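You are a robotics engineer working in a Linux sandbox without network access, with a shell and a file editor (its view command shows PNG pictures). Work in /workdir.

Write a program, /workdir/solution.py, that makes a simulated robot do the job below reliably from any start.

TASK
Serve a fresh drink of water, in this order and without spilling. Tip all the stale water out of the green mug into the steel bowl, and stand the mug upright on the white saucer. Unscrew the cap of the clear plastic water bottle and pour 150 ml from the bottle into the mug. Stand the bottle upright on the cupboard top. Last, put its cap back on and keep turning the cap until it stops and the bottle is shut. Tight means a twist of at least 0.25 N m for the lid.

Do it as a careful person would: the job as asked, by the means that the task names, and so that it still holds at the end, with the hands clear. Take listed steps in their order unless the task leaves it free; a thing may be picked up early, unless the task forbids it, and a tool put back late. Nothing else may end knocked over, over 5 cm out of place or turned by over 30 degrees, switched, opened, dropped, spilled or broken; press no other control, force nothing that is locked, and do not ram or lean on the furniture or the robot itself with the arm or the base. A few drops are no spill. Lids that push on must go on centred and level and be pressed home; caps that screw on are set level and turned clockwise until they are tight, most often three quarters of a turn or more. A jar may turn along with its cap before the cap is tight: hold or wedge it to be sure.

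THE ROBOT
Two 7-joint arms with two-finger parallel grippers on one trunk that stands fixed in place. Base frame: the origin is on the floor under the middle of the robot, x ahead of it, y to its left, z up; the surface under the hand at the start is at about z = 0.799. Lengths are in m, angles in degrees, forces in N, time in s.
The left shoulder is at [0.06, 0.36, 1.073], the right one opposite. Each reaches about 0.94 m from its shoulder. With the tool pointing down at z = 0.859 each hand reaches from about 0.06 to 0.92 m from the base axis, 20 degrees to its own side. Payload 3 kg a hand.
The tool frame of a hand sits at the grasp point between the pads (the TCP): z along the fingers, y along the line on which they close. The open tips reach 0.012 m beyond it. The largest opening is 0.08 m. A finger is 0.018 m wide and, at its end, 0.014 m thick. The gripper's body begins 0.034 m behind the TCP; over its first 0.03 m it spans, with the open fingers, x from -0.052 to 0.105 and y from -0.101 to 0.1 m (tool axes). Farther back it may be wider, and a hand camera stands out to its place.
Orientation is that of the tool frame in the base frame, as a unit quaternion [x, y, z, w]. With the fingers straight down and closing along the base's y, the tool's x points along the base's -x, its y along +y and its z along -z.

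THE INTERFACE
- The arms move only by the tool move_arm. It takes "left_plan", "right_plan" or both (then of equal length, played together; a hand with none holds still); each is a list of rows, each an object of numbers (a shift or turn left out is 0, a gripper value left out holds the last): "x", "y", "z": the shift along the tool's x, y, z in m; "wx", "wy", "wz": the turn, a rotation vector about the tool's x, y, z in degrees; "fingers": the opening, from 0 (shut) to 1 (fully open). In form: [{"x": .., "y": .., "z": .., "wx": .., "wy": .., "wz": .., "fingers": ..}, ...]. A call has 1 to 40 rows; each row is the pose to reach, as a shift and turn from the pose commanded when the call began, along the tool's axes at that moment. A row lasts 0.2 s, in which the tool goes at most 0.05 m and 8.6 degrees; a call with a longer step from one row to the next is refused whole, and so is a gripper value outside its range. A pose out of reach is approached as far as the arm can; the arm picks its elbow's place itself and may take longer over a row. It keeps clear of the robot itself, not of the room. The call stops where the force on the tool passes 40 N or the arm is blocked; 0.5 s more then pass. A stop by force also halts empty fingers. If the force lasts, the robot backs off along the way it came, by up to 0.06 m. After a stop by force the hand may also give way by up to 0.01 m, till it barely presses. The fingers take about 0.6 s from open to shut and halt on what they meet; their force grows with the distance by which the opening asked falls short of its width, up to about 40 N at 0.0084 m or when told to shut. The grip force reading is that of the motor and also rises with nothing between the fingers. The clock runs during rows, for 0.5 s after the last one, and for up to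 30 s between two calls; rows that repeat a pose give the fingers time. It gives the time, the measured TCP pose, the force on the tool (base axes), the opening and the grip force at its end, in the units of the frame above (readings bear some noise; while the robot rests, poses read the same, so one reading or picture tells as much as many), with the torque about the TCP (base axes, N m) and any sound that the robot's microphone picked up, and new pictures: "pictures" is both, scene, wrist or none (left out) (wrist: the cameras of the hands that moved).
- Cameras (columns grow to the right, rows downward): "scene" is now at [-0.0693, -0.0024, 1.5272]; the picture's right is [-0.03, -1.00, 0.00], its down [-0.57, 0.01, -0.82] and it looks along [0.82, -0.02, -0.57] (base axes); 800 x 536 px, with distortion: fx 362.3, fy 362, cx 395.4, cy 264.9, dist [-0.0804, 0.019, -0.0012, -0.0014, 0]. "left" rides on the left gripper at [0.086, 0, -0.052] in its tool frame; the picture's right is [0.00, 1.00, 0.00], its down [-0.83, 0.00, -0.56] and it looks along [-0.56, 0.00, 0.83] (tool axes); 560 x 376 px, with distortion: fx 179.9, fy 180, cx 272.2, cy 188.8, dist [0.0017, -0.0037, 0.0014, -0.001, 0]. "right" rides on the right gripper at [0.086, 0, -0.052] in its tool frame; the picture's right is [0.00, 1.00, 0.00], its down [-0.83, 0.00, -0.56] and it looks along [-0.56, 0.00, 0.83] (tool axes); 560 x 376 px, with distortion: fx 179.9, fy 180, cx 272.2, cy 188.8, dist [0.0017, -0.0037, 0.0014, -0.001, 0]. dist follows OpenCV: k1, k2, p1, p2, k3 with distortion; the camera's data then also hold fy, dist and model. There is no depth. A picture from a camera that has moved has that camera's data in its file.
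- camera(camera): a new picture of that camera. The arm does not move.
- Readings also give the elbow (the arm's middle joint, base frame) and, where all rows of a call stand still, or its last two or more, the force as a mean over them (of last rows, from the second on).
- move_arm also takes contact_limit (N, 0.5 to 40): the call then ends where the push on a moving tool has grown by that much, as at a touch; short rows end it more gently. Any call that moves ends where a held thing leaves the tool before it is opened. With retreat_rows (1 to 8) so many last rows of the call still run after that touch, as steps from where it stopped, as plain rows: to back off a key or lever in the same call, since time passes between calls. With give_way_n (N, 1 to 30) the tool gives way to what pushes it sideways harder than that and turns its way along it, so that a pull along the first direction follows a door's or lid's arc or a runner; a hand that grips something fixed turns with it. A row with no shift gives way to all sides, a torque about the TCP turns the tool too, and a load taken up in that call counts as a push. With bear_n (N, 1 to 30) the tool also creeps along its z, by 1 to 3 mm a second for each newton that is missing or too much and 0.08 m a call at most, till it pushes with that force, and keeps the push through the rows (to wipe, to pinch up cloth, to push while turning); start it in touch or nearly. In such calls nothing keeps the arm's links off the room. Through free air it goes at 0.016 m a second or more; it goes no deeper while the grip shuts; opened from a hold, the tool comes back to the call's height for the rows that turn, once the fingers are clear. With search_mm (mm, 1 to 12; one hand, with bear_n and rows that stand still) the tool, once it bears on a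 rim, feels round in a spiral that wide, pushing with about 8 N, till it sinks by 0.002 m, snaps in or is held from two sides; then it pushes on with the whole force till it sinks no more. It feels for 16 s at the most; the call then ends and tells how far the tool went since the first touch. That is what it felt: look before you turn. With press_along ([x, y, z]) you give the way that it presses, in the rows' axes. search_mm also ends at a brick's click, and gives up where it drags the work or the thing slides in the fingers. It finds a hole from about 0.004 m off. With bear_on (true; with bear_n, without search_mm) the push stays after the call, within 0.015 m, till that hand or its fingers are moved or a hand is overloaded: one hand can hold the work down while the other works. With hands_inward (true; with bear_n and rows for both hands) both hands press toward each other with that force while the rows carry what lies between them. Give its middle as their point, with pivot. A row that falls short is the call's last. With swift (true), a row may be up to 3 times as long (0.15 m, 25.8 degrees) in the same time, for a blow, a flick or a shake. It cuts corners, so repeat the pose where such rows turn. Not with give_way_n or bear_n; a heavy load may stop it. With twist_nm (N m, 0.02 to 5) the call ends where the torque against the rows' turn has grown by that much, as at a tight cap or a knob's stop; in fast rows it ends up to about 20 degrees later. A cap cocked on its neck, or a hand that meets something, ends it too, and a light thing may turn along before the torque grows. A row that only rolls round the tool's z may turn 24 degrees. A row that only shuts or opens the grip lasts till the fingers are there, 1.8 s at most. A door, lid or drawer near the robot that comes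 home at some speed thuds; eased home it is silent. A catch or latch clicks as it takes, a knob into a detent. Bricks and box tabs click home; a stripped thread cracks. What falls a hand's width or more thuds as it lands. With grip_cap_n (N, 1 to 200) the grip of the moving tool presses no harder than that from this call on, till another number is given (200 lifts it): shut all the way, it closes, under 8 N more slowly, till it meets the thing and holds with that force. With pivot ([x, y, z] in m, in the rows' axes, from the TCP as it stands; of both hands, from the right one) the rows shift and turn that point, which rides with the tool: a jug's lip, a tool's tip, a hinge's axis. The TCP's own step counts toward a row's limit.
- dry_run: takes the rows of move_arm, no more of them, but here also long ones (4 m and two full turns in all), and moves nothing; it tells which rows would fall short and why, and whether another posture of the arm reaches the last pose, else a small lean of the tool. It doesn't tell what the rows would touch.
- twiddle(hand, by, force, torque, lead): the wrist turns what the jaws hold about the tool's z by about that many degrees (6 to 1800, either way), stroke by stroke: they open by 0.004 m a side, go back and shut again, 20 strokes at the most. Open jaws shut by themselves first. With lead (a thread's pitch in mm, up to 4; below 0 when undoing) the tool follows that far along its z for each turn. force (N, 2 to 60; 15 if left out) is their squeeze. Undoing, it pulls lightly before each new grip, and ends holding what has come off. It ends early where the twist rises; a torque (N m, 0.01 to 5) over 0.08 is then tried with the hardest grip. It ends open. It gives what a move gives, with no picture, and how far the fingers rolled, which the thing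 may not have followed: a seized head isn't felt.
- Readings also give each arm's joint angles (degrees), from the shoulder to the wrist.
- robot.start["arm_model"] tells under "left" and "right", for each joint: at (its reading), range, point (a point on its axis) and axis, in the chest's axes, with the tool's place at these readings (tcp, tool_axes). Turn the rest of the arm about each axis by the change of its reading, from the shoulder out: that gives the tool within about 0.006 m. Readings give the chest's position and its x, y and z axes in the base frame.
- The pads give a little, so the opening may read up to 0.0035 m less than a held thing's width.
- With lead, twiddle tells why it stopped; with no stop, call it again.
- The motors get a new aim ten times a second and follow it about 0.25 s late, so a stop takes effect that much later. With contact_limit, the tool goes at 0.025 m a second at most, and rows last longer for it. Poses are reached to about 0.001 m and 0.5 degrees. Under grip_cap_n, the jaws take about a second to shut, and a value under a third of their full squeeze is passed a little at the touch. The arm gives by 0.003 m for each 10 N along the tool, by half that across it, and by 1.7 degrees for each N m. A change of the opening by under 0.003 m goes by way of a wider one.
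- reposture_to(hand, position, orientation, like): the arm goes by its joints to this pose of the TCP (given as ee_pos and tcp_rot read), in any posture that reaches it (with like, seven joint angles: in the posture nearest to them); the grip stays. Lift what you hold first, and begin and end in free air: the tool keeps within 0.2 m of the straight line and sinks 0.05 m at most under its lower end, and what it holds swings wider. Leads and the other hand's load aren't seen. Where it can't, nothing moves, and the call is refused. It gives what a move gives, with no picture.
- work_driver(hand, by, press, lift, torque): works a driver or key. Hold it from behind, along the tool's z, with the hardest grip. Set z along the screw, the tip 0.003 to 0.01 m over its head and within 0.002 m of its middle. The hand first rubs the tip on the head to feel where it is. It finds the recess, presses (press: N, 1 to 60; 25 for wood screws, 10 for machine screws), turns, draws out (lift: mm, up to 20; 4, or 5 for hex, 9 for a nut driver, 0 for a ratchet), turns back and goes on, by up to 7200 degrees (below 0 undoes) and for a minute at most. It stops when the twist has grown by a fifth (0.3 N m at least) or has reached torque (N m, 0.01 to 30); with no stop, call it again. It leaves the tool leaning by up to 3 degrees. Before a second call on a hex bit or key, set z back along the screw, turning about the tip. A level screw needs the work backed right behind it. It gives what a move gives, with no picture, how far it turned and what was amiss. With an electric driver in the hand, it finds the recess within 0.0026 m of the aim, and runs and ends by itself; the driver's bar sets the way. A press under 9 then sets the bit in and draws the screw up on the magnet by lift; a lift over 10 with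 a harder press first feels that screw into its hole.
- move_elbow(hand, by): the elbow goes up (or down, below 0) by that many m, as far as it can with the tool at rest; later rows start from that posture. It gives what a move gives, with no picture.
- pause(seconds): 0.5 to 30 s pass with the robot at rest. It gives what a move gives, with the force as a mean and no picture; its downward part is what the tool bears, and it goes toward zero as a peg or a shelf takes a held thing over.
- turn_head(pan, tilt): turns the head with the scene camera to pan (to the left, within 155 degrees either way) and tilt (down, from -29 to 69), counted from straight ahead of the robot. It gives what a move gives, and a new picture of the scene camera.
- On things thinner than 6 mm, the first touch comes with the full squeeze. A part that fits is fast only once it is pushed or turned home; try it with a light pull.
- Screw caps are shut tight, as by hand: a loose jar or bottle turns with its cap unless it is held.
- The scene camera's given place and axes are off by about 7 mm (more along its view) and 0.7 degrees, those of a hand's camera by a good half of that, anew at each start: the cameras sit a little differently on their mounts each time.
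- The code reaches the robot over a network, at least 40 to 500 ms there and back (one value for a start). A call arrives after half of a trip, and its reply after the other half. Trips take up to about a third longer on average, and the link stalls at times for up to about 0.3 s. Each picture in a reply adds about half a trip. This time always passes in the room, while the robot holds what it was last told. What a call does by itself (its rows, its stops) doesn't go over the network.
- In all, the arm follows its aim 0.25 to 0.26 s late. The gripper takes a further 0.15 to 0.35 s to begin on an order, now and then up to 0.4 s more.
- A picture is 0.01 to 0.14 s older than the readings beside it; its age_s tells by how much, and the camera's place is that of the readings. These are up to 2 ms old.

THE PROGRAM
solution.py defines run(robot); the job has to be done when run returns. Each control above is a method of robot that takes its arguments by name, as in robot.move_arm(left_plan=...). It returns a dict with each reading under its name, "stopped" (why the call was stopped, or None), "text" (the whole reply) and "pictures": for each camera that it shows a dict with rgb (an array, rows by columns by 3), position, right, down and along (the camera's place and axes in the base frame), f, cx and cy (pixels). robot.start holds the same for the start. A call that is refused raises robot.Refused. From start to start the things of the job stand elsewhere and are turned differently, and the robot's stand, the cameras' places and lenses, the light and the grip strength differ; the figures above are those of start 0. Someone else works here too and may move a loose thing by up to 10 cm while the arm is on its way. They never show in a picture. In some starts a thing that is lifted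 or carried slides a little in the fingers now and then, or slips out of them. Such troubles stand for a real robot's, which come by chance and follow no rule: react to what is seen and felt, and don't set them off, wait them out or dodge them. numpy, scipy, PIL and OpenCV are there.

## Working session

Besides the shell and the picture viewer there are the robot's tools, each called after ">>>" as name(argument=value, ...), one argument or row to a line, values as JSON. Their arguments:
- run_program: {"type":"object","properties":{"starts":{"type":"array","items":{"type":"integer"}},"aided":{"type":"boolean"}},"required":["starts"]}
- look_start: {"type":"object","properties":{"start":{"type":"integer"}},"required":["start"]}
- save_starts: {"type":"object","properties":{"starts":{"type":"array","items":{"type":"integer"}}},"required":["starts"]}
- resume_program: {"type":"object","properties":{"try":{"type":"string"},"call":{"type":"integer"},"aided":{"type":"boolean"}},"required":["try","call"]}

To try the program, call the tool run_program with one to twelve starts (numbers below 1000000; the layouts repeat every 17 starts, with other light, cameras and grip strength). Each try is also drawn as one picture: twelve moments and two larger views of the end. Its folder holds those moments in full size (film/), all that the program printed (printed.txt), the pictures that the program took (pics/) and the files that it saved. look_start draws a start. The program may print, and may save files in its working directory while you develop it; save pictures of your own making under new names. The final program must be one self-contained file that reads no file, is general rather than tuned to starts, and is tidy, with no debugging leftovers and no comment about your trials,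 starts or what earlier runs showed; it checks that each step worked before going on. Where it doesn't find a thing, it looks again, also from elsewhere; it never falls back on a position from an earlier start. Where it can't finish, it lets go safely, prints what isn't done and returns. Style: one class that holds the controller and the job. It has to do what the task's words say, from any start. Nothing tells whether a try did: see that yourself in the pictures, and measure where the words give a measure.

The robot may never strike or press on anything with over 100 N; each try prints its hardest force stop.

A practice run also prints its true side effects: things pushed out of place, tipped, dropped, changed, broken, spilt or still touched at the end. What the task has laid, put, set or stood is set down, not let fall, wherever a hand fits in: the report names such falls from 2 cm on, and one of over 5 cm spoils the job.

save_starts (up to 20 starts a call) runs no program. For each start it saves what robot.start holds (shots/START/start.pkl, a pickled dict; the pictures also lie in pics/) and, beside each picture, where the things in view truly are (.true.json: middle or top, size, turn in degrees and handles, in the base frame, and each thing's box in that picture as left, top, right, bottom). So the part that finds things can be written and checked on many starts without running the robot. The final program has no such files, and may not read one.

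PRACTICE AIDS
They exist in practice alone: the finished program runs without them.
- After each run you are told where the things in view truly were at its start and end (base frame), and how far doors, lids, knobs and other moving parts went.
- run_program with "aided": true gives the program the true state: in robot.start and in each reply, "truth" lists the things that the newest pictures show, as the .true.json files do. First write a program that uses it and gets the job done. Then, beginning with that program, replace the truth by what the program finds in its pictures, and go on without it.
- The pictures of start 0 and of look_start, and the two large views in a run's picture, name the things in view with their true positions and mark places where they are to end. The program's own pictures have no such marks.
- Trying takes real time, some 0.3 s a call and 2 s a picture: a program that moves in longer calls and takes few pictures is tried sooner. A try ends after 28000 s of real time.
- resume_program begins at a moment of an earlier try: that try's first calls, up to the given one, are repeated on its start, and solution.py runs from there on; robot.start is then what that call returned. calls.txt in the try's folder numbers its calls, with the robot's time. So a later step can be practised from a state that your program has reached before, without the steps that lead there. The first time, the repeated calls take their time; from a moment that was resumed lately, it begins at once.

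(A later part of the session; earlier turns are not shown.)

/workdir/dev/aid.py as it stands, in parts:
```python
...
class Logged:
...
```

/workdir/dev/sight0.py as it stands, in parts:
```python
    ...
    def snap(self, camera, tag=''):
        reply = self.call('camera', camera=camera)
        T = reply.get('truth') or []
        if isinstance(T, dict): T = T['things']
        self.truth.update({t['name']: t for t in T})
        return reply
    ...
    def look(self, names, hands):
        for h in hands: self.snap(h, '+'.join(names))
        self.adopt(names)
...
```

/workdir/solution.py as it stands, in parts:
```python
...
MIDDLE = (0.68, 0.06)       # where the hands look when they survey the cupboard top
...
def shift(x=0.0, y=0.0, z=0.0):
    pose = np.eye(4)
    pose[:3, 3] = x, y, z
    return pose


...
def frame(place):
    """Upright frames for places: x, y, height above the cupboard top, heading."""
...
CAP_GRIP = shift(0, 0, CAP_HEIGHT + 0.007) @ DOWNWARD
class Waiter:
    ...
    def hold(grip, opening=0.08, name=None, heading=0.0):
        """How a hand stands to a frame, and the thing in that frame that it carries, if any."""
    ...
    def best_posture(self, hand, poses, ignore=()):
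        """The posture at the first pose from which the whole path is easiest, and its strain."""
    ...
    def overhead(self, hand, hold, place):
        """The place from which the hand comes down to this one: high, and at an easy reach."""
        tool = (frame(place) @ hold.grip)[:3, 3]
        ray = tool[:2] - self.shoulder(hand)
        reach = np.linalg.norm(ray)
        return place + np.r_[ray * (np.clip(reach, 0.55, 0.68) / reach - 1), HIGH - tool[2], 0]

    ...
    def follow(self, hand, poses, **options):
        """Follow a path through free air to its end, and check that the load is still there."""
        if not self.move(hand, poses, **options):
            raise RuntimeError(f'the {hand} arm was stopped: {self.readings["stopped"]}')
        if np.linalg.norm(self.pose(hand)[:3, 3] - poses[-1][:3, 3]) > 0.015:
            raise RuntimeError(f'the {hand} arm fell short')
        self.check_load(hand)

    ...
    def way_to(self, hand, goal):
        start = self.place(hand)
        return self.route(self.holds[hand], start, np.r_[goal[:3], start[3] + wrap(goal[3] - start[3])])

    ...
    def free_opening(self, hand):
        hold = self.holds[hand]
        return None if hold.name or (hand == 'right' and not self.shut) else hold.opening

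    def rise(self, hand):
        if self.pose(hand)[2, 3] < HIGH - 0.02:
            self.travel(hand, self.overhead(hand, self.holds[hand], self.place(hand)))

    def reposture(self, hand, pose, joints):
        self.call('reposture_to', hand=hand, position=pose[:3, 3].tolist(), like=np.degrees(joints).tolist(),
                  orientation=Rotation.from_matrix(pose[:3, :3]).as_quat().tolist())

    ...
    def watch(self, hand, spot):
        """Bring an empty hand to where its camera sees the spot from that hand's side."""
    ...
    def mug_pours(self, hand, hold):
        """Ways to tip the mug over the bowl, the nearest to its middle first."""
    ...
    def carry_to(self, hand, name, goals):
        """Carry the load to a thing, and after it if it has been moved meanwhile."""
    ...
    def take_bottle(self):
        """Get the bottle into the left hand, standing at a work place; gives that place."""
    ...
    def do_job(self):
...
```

```bash
cd /workdir/dev; cat sight0.py aid.py build.py fake.py lay.py vis.py mont.py all.sh
```

```text
    # truth-based stand-in
    def init_sight(self):
        self.truth = {}
    def snap(self, camera, tag=''):
        reply = self.call('camera', camera=camera)
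        T = reply.get('truth') or []
        if isinstance(T, dict): T = T['things']
        self.truth.update({t['name']: t for t in T})
        return reply
    def adopt(self, names):
        T = self.truth
        for n in names:
            if n == 'mug':
                m = T['mug']; self.places[n] = np.r_[np.array(m['centre'][:2]) - 0.019 * toward(m['yaw']), m['foot_top_z'][0] - TABLE if m['foot_top_z'][0] < 0.81 else 0, m['yaw']]
            else:
                t = T[{'bowl': 'steel bowl', 'saucer': 'saucer', 'bottle': 'water bottle'}[n]]
                self.places[n] = np.r_[t['centre'][:2], 0, 0]
    def look(self, names, hands):
        for h in hands: self.snap(h, '+'.join(names))
        self.adopt(names)
    def look_at_neck(self, tag):
        self.snap('right', 'neck_' + tag)
    def confirm_between_fingers(self, plan):
        self.aim(plan)
    def is_bare(self, spots, name):
        return np.ones(len(spots), bool)
    def survey(self):
        T = self.robot.start['truth']
        if isinstance(T, dict): T = T['things']
        self.truth.update({t['name']: t for t in T})
        self.fixtures = [(0.8, 0, 0.25, 0.8, 0, TABLE)]
        self.watch('left', (0.68, 0.06)); self.watch('right', (0.68, 0.06))
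        self.look(['mug', 'bowl', 'saucer', 'bottle'], ['left', 'right', 'scene'])
        x, y = self.truth['cupboard top']['top'][:2]
        self.front = x - 0.21
        self.places['kettle'] = np.array([x + 0.04, y + 0.448, 0, -90])
        self.fixtures = [(x, y, 0.226, 0.6, 0, TABLE), (x + 0.73, 0, 0.5, 2, 0, 3), (0, 0, 0, 0, 0.15, 1.6),
                         (x - 0.08, y - 0.17, 0.07, 0.07, 0, 0.9), (x - 0.08, y - 0.17, 0, 0, 0.045, 0.925)]
import pickle, time, sys, traceback
np.set_printoptions(precision=4, suppress=True, linewidth=200)


class Logged:
    def __init__(s, robot):
        s._r = robot; s._log = open('log.txt', 'w'); s._n = 0; s._t0 = time.time(); s.W = None; s._last = {}; s._tr = {}
    def __getattr__(s, n):
        f = getattr(s._r, n)
        if not callable(f) or n == 'Refused': return f
        def g(**kw):
            names = [fr.name for fr in traceback.extract_stack()[:-1] if fr.name not in ('call', 'move', 'run', 'do_job', 'snap', 'picture', 'follow')][-3:]
            r = f(**kw); s._n += 1; s._last.update(r); L = s._last
            h = kw.get('hand') or ('left' if 'left_plan' in kw else 'right' if 'right_plan' in kw else None)
            line = '%3d w%4.0f t%6.1f %-9s %-45s' % (s._n, time.time() - s._t0, L.get('t', 0), n[:9], '/'.join(names))
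            if h: line += ' %s p%s q%s F%s w%.4f' % (h[0], L[h + '_ee_pos'], [round(v) for v in L[h + '_joint angles']], L[h + '_contact_force'], L[h + '_gripper_width'])
            if n == 'pause': line += ' %s L%s R%s' % (kw['seconds'], L.get('left_mean force'), L.get('right_mean force'))
            if r.get('stopped'): line += ' STOP ' + r['stopped'][:110]
            for t in r['text'].split('\n'):
                if t.startswith(('heard', 'fingers rolled', 'strokes')) or 'went since' in t or 'short' in t or 'fell' in t: line += ' | ' + t[:130]
            T = r.get('truth') or []
            if isinstance(T, dict): T = T['things']
            for t in T:
                if t['name'] in ('mug', 'water bottle', 'lid', 'saucer', 'steel bowl'):
                    v = (t['centre'], t['yaw'], t['tilt'], {k: x for k, x in t.items() if k not in ('name', 'centre', 'yaw', 'tilt', 'size', 'box', 'handles', 'foot_top_z')})
                    if s._tr.get(t['name']) != v: line += '\n            %s %s' % (t['name'], v); s._tr[t['name']] = v
            s._log.write(line + '\n'); s._log.flush()
            for cam, p in r.get('pictures', {}).items():
                d = dict(p); d['png'] = cv2.imencode('.png', d.pop('rgb'))[1]; d['truth'] = T; d['cam'] = cam; d['where'] = names
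                d['read'] = {k: v for k, v in L.items() if k not in ('pictures', 'text', 'truth')}
                d['places'] = {k: v.copy() for k, v in s.W.places.items()}; d['holds'] = {k: dict(vars(v)) for k, v in s.W.holds.items()}
                pickle.dump(d, open('p%03d_%s.pkl' % (s._n, cam), 'wb'))
            return r
        return g


def run(robot):
    robot = Logged(robot)
    robot._last.update(robot.start)
    pickle.dump(robot.start, open('start.pkl', 'wb'))
    robot.W = Waiter(robot)
    robot.W.do_job()
import sys
def build(sight='sight0.py', aid=None):
    s=open('/workdir/dev/job.py').read().replace('#SIGHT\n',open('/workdir/dev/'+sight).read())
    if aid: s+='\n\n'+open('/workdir/dev/'+aid).read()
    return s
if __name__=='__main__':
    open('/workdir/solution.py','w').write(build(*sys.argv[1:]))
import sys,pickle,time,math,numpy as np
from build import build
from lay import layout
from scipy.spatial.transform import Rotation
G={}; exec(compile(build('sight0.py'),'job','exec'),G); globals().update({k:v for k,v in G.items() if not k.startswith('__')})
np.set_printoptions(precision=3,suppress=True,linewidth=200)
class Fake:
    class Refused(Exception): pass
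    def __init__(s,k,lay=None,verbose=True):
        s.start=pickle.load(open(f'/workdir/shots/{k}/start.pkl','rb')); s.L=L=lay or layout(k); s.v=verbose
        s.obj={'mug':frame((*L['mug'],0,L['yaw'])),'bottle':frame((*L['bottle'],0,0))}
        s.q={h:np.radians([s.start[h+'_joint angles']]) for h in OTHER}; s.w={h:0.08 for h in OTHER}; s.held={h:None for h in OTHER}
        s.t=0; s.out=0; s.start['truth']=s.truth(); s.capoff=False; s.minmargin=99; s.mingap=9; s.ev=[]; s.maxlift={}
    def truth(s):
        m=s.obj['mug']; y=bearing(m[:3,0]); L=s.L
        return [dict(name='mug',centre=list(m[:2,3]+0.019*toward(y)),yaw=y,foot_top_z=[m[2,3]]),dict(name='water bottle',centre=list(s.obj['bottle'][:2,3])),dict(name='steel bowl',centre=L['bowl']),dict(name='saucer',centre=L['saucer']),dict(name='cupboard top',top=L['cup'])]
    def pose(s,h): return s.W.forward(h,s.q[h])[0][0]
    def reply(s,stopped=None,**kw):
        r=dict(t=s.t,stopped=stopped,text='',pictures={},**kw)
        for h in OTHER:
            P=s.pose(h); r[h+'_ee_pos']=list(P[:3,3]); r[h+'_tcp_rot']=list(Rotation.from_matrix(P[:3,:3]).as_quat()); r[h+'_joint angles']=list(np.degrees(s.q[h][0])); r[h+'_gripper_width']=s.w[h]
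            r[h+'_mean force']=[0,0,-(4.1-s.out*.00981) if s.held[h] else 0]; r[h+'_grip_force']=40 if s.w[h]<0.079 else 0
        return r
    def camera(s,camera): return dict(truth=s.truth(),pictures={})
    def pause(s,seconds): s.t+=seconds; return s.reply()
    def twiddle(s,hand,by,**kw):
        s.t+=20; P=s.pose(hand)
        if by<0:
            while s.q[hand][0,6]>np.radians(-190):
                P=P@turn('z',-5); s.q[hand],ok=s.W.solve(hand,P,s.q[hand],20)
            s.q[hand],ok=s.W.solve(hand,shift(z=0.008)@P,s.q[hand],20); s.capoff=True
        else: s.w[hand]=0.039
        r=s.reply(); r['text']='the twist at the wrist rose to the torque asked for'; return r
    def reposture_to(s,hand,position,orientation,like):
        q0=s.q[hand]; s.q[hand]=np.radians([like]); s.t+=3.4
        Q=q0+np.linspace(0,1,20)[:,None]*(s.q[hand]-q0); T=s.W.forward(hand,Q)[0]
        g=min(s.W.clearance(T,s.W.hold(DOWNWARD)).min(),s.W.gap(*s.W.arm_spheres(hand,Q),s.W.blocks()).min())
        if s.v: print('   repo',hand,np.array(position),np.round(like),'gap %.3f'%g,'zmin %.3f'%T[:,2,3].min())
        if g<0.02: s.ev.append('repo gap %.3f'%g)
        return s.reply()
    def move_arm(s,left_plan=None,right_plan=None,contact_limit=None,**kw):
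        h='left' if left_plan else 'right'; plan=left_plan or right_plan; P0=s.pose(h); s.t+=0.7; assert 1<=len(plan)<=40
        prev=P0
        for row in plan:
            D=shift(*(row.get(k,0) for k in 'xyz')); D[:3,:3]=Rotation.from_rotvec([row.get('w'+k,0) for k in 'xyz'],degrees=True).as_matrix(); P=P0@D
            d=np.linalg.inv(prev)@P; prev=P
            assert np.linalg.norm(d[:3,3])<=0.05 and (np.degrees(Rotation.from_matrix(d[:3,:3]).magnitude())<=8.6 or set(row)=={'wz'})
            s.q[h],ok=s.W.solve(h,P,s.q[h],30); s.t+=0.2
            a=s.W.arms[h]; m=np.degrees(np.minimum(s.q[h]-a.low,a.high-s.q[h])); 
            if m.min()<s.minmargin: s.minmargin=m.min(); s.mj=(h,int(m.argmin())+1,round(s.t))
            if not ok[0]: s.ev.append('short %s t%.0f %s %s'%(h,s.t,P[:3,3],np.degrees(s.q[h][0]).round())); break
            if 'fingers' in row:
                f=row['fingers']*0.08
                if f>0.001:
                    s.w[h]=f
                    if s.held[h]: s.obj[s.held[h][0]]=frame(np.r_[s.obj[s.held[h][0]][:2,3],s.obj[s.held[h][0]][2,3]-TABLE,bearing(s.obj[s.held[h][0]][:3,0])]); s.held[h]=None
                else:
                    s.w[h]=0
                    for n,o in s.obj.items():
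                        r=P[:3,3]-o[:3,3]; rr=np.hypot(*r[:2])
                        if n=='bottle' and rr<0.01 and r[2]>0.2: s.w[h]=0.0305
                        elif rr<0.045 and r[2]<0.13: s.w[h]=0.06 if n=='bottle' else 0.078 if rr<0.015 else 0.006; s.held[h]=(n,np.linalg.inv(P)@o)
                    if s.v: print('   grip',h,s.w[h],P[:3,3],np.degrees(s.q[h][0]).round())
            if s.held[h]:
                n,rel=s.held[h]; o=s.obj[n]=P@rel; tilt=np.degrees(np.arccos(np.clip(o[2,2],-1,1)))
                if tilt<1: s.maxlift[n]=max(s.maxlift.get(n,0),round(float(o[2,3]-TABLE),3))
                if n=='bottle': s.out=max(s.out,(tilt-79.3)*24)
                lvl=TABLE+(0.006 if np.linalg.norm(o[:2,3]-s.L['saucer'])<0.03 else 0)
                if contact_limit and o[2,3]<lvl and P[2,3]<P0[2,3]:
                    s.q[h],ok=s.W.solve(h,shift(z=lvl-o[2,3])@P,s.q[h],30); s.obj[n]=s.pose(h)@rel; 
                    if s.v: print('   down',n,s.obj[n][:3,3],'%.0f'%bearing(o[:3,0]),np.degrees(s.q[h][0]).round())
                    return s.reply('touch')
            if h=='right' and s.capoff and contact_limit and abs(P[2,3]-1.021)<0.002 and abs(P0[2,3]-1.021)>0 and (P[2,3]<P0[2,3] or contact_limit==8 and getattr(s,'turned',0)): return s.reply('touch')
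        if 'twist_nm' in kw: s.turned=1
        if h=='right' and contact_limit==8 and getattr(s,'turned',0): return s.reply('touch')
        return s.reply()
def go(k,lay=None,v=True):
    f=Fake(k,lay,v); W=Waiter(f); f.W=W; t=time.time()
    G['print']=print if v else (lambda *a: f.ev.append(' '.join(map(str,a))) if str(a[0]).startswith(('Trouble','not')) else None)
    try: W.do_job()
    except RuntimeError as e: f.ev.append('FATAL '+str(e))
    print(k,'cpu %.1f sim %.0f margin %.1f'%(time.time()-t,f.t,f.minmargin),getattr(f,'mj',None),f.maxlift,f.ev[:5],flush=True)
    return f,W
if __name__=='__main__':
    for k in map(int,sys.argv[2:]): go(k,v=sys.argv[1]=='v')
import json,math,pickle,glob
def things(s):
    T={}
    for f in glob.glob(f'/workdir/shots/{s}/pics/*.true.json'):
        for t in json.load(open(f))['things']: T[t['name']]=t
    return T
def layout(s):
    T=things(s); m=T['mug'];y=math.radians(m['yaw']); cup=T['cupboard top']['top'][:2]
    k=T.get('kettle base') or T.get('kettle lid')
    if k: ket=k['centre'][:2]
    elif 'kettle' in T: ket=[T['kettle']['centre'][0],T['kettle']['centre'][1]+.032]
    else: ket=None
    return dict(cup=cup,mug=(round(m['centre'][0]-.019*math.cos(y),4),round(m['centre'][1]-.019*math.sin(y),4)),yaw=m['yaw'],bowl=T['steel bowl']['centre'][:2],saucer=T['saucer']['centre'][:2],bottle=T['water bottle']['centre'][:2],kettle=ket,box=T.get('gift box',T.get('box lid',{'centre':[cup[0]-.08,cup[1]-.17]}))['centre'][:2])
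if __name__=='__main__':
  for s in range(17):
    print(s,layout(s))
from base import *
def project(c, P):
    P = np.asarray(P, float) - c['position']
    x, y, z = P @ c['right'], P @ c['down'], P @ c['along']
    x = x / z; y = y / z; r2 = x * x + y * y; k1, k2, p1, p2, k3 = c['dist']
    g = 1 + r2 * (k1 + r2 * (k2 + r2 * k3))
    return np.stack([c['f'] * (x * g + 2 * p1 * x * y + p2 * (r2 + 2 * x * x)) + c['cx'], c['fy'] * (y * g + p1 * (r2 + 2 * y * y) + 2 * p2 * x * y) + c['cy']], -1)
def rect(c, o, u, v, ur, vr, mm=5, grid=10):
    U, V = np.meshgrid(np.arange(ur[0] * mm, ur[1] * mm) / mm / 1000, np.arange(vr[1] * mm, vr[0] * mm, -1) / mm / 1000)
    px = project(c, np.array(o) + U[..., None] * np.array(u) + V[..., None] * np.array(v)).astype(np.float32)
    im = cv2.remap(c['rgb'], px[..., 0], px[..., 1], cv2.INTER_CUBIC)[..., ::-1].copy()
    if grid:
        for a in range(-300, 300, grid):
            for b in range(-300, 300, grid):
                cv2.circle(im, ((a - ur[0]) * mm, (vr[1] - b) * mm), 1, (0, 0, 255), -1)
            cv2.putText(im, str(a), ((a - ur[0]) * mm - 8, 12), 0, 0.35, (255, 0, 0)); cv2.putText(im, str(a), (2, (vr[1] - a) * mm + 4), 0, 0.35, (255, 0, 0))
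    return im
def L(f): return pickle.load(open(f, 'rb'))
import sys,cv2,numpy as np,pickle
# mont.py out scale cols files...
out,sc,cols=sys.argv[1],float(sys.argv[2]),int(sys.argv[3]); ims=[]
for f in sys.argv[4:]:
    crop=None
    if ':' in f: f,c=f.split(':'); crop=list(map(int,c.split(',')))
    im=pickle.load(open(f,'rb'))['rgb'][...,::-1] if f.endswith('pkl') else cv2.imread(f)
    if crop: im=im[crop[1]:crop[3],crop[0]:crop[2]]
    im=cv2.resize(im,None,fx=sc,fy=sc,interpolation=cv2.INTER_CUBIC if sc>1 else cv2.INTER_AREA)
    cv2.putText(im,f.split('/')[-1][:-4],(3,14),0,0.45,(0,0,255),1)
    ims.append(im)
H=max(i.shape[0] for i in ims);W=max(i.shape[1] for i in ims)
g=np.zeros((H*((len(ims)+cols-1)//cols),W*cols,3),np.uint8)
for k,i in enumerate(ims): g[k//cols*H:k//cols*H+i.shape[0],k%cols*W:k%cols*W+i.shape[1]]=i
cv2.imwrite('/workdir/dev/v/'+out+'.png',g)
(python3 fake.py q 0 1 2 3 4 5 6 7 8 > /tmp/a.txt 2>&1 & python3 fake.py q 9 10 11 12 13 14 15 16 > /tmp/b.txt 2>&1; wait; cat /tmp/a.txt /tmp/b.txt)
```

```bash
cd /workdir/dev; ls ../runs; ls ../runs/006_start17 | head -80; cat > mont.py <<'EOF'
import sys,cv2,numpy as np,pickle
# mont.py out scale cols files...
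out,sc,cols=sys.argv[1],float(sys.argv[2]),int(sys.argv[3]); ims=[]
for f in sys.argv[4:]:
    crop=None
    if ':' in f: f,c=f.split(':'); crop=list(map(int,c.split(',')))
    if f.endswith('pkl'):
        d=pickle.load(open(f,'rb')); im=(d['rgb'] if 'rgb' in d else cv2.imdecode(d['png'],1))[...,::-1]
    else: im=cv2.imread(f)
    if crop: im=im[crop[1]:crop[3],crop[0]:crop[2]]
    im=cv2.resize(np.ascontiguousarray(im),None,fx=sc,fy=sc,interpolation=cv2.INTER_CUBIC if sc>1 else cv2.INTER_AREA)
    cv2.putText(im,'/'.join(f.split('/')[-2:])[:-4],(3,14),0,0.45,(0,0,255),1)
    ims.append(im)
H=max(i.shape[0] for i in ims);W=max(i.shape[1] for i in ims)
g=np.zeros((H*((len(ims)+cols-1)//cols),W*cols,3),np.uint8)
for k,i in enumerate(ims): g[k//cols*H:k//cols*H+i.shape[0],k%cols*W:k%cols*W+i.shape[1]]=i
cv2.imwrite('/workdir/dev/v/'+out+'.png',g)
EOF
grep camera ../runs/006_start17/log.txt | cut -c1-90
```

```text
002_start0
003_start1
003_start11
003_start4
004_start1
005_start1
006_start17
calls.txt
film
film.png
log.txt
p005_left.pkl
p006_right.pkl
p007_scene.pkl
p009_right.pkl
p011_right.pkl
p014_right.pkl
p022_right.pkl
p025_right.pkl
p027_right.pkl
p030_right.pkl
p035_left.pkl
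p036_right.pkl
p038_left.pkl
p044_left.pkl
p049_left.pkl
p050_right.pkl
p054_left.pkl
p056_left.pkl
p059_left.pkl
p070_right.pkl
p076_right.pkl
p078_right.pkl
p082_right.pkl
p084_right.pkl
p109_right.pkl
pics
printed.txt
solution.py
start.pkl
  5 w  16 t   9.3 camera    <module>/survey/look                         
  6 w  17 t   9.3 camera    <module>/survey/look                         
  7 w  19 t   9.3 camera    <module>/survey/look                         
  9 w  32 t  16.4 camera    take/aim/look                                
 11 w  39 t  20.7 camera    take/aim/look                                
 14 w  47 t  24.7 camera    confirm_between_fingers/aim/look             
 22 w  87 t  42.6 camera    serve_mug/take_mug/look                      
 25 w 107 t  53.8 camera    take/aim/look                                
 27 w 116 t  58.9 camera    take/aim/look                                
 30 w 123 t  62.7 camera    confirm_between_fingers/aim/look             
 35 w 140 t  69.6 camera    serve_mug/empty_mug/look                     
 36 w 142 t  69.6 camera    serve_mug/empty_mug/look                     
 38 w 156 t  75.0 camera    empty_mug/carry_to/look                      
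 44 w 252 t  99.7 camera    stand_mug_on_saucer/carry_to/look            
 49 w 271 t 107.7 camera    serve_mug/stand_mug_on_saucer/look           
 50 w 273 t 107.7 camera    serve_mug/stand_mug_on_saucer/look           
 54 w 295 t 121.5 camera    take/aim/look                                
 56 w 305 t 126.3 camera    take/aim/look                                
 59 w 312 t 130.3 camera    confirm_between_fingers/aim/look             
 70 w 361 t 151.8 camera    serve_water/unscrew/look                     
 76 w 444 t 182.3 camera    serve_water/unscrew/look_at_neck             
 78 w 468 t 190.3 camera    serve_water/fill_mug/look                    
 82 w 490 t 198.3 camera    fill_mug/carry_to/look                       
 84 w 509 t 204.7 camera    serve_water/fill_mug/look_at_neck            
109 w1380 t 396.1 camera    serve_water/screw_on/look_at_neck            
```

```bash
cd /workdir/dev; R=../runs/006_start17; python3 mont.py a 1 3 $R/p005* $R/p006* $R/p009* $R/p011* $R/p014* $R/p022* $R/p025* $R/p027* $R/p030* $R/p035* $R/p036* $R/p038*; python3 mont.py b 1 3 $R/p044* $R/p049* $R/p050* $R/p054* $R/p056* $R/p059* $R/p070* $R/p076* $R/p078* $R/p082* $R/p084* $R/p109*;python3 mont.py c 1.5 1 $R/p007*
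```

```text
(no output)
```

View /workdir/dev/v/a.png

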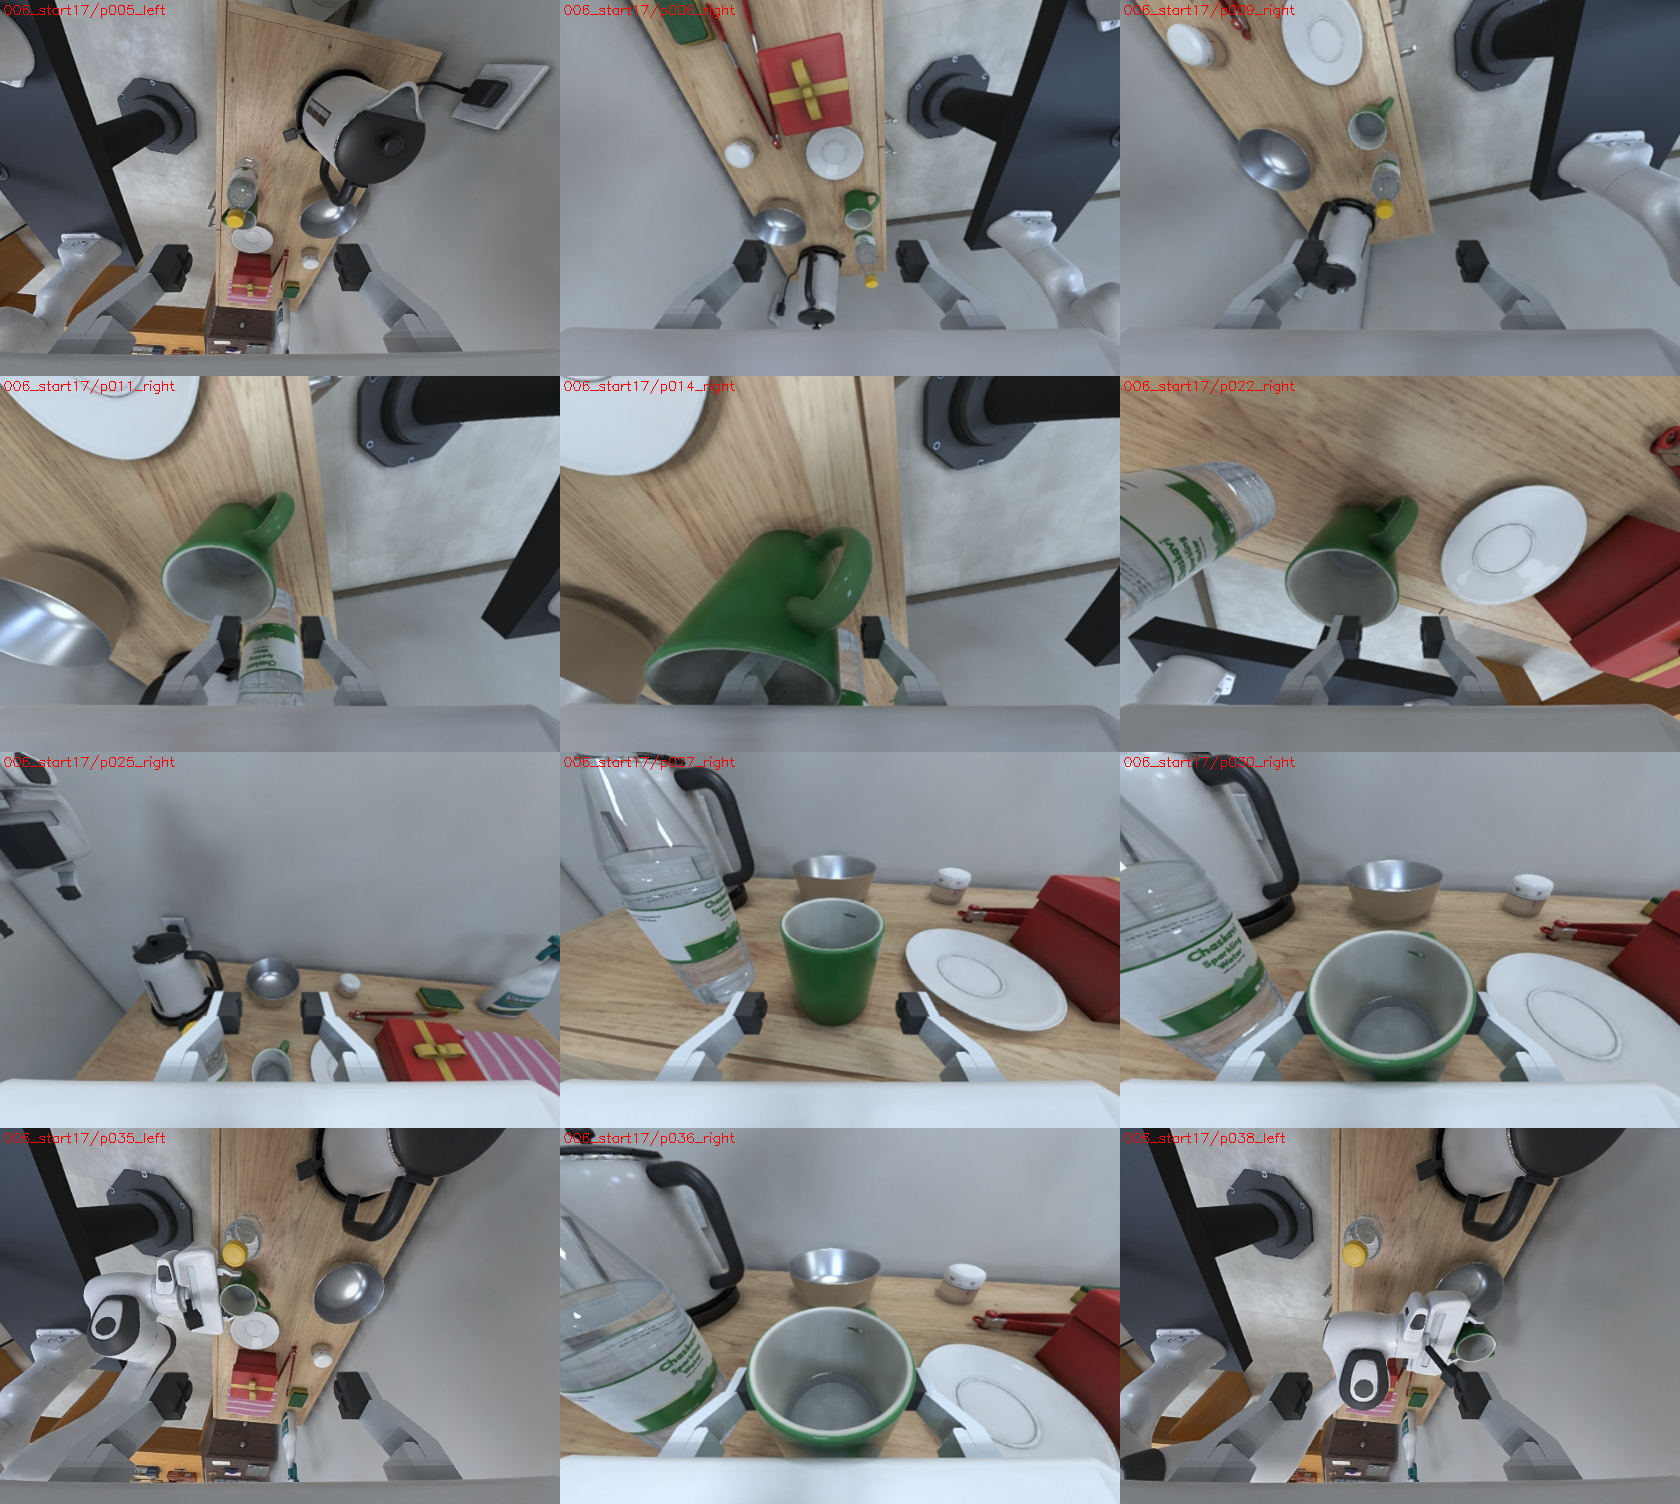

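View /workdir/dev/v/b.png

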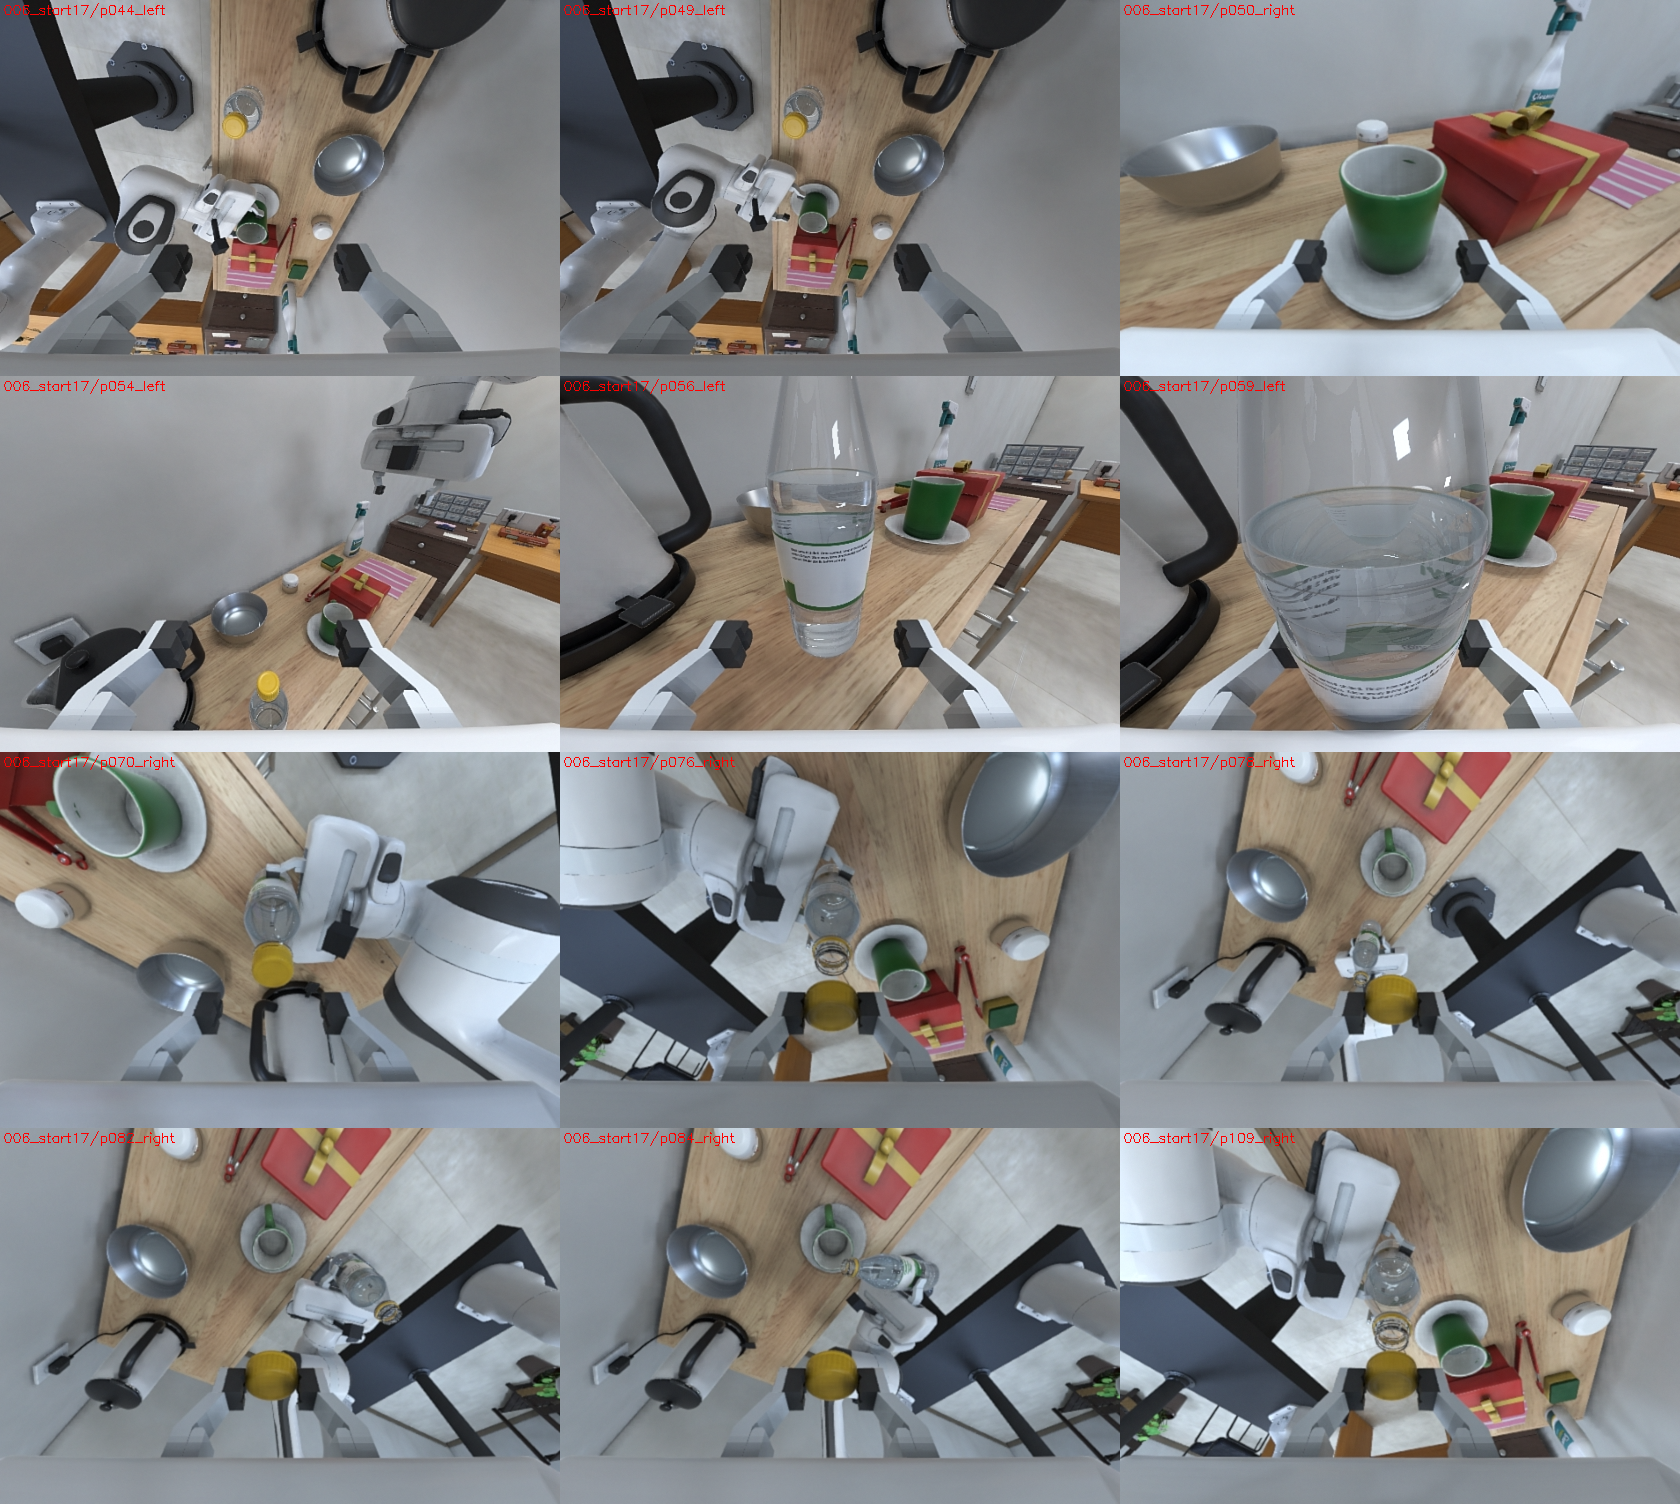

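View /workdir/dev/v/c.png

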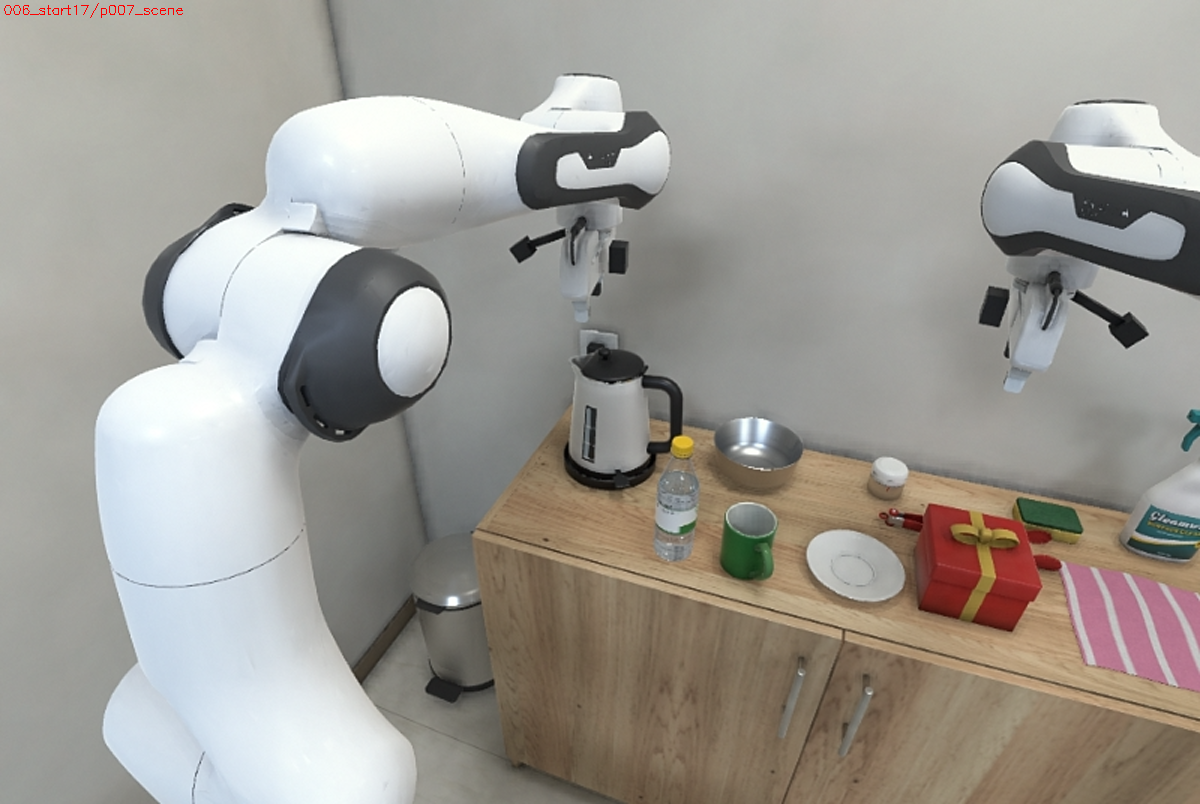

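```bash
cd /workdir/dev; cat > dry.py <<'EOF'


class Dry(Waiter):
    """No pouring, more pictures."""
    def travel(self, hand, goal):
        path = self.way_to(hand, goal)
        if path is None:
            raise RuntimeError(f'there is no free way for the {hand} hand')
        if len(path) > 12 and path[0][2, 3] > path[-1][2, 3] + 0.15:
            k = len(path) // 2
            self.follow(hand, path[1:k], fingers=self.free_opening(hand))
            self.snap(hand)
            path = path[k - 1:]
        self.follow(hand, path[1:] if len(path) > 1 else path, fingers=self.free_opening(hand))

    def empty_mug(self, hand):
        self.look(['bowl', 'saucer', 'bottle'], ['left', 'right', 'scene'])
        pour = self.carry_to(hand, 'bowl', lambda: self.mug_pours(hand, self.holds[hand]))
        self.snap(hand)
        self.mug_emptied = True

    def serve_water(self):
        self.watch('right', MIDDLE)
        self.look(['mug', 'bottle'], ['right', 'scene'])
        work = self.take_bottle()
        self.snap('left')
        place = np.r_[self.places['bottle'][:3], 45]
        waiting = self.hold(CAP_GRIP @ shift(z=-0.035), 0.06)
        entry = frame(self.overhead('right', waiting, place)) @ waiting.grip
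        joints, strain = self.best_posture('right', [entry, frame(place) @ CAP_GRIP], ['bottle'])
        self.rise('right')
        self.reposture('right', entry, joints)
        self.holds['right'] = waiting
        self.travel('right', place)
        self.look(['bottle'], ['right'])
        self.poured = 1


def run(robot):
    robot = Logged(robot)
    robot._last.update(robot.start)
    pickle.dump(robot.start, open('start.pkl', 'wb'))
    robot.W = Dry(robot)
    robot.W.do_job()
EOF
python3 build.py sight0.py aid.py; cat dry.py >> ../solution.py; python3 -c "import ast;ast.parse(open('../solution.py').read())"
```

```text
(no output)
```

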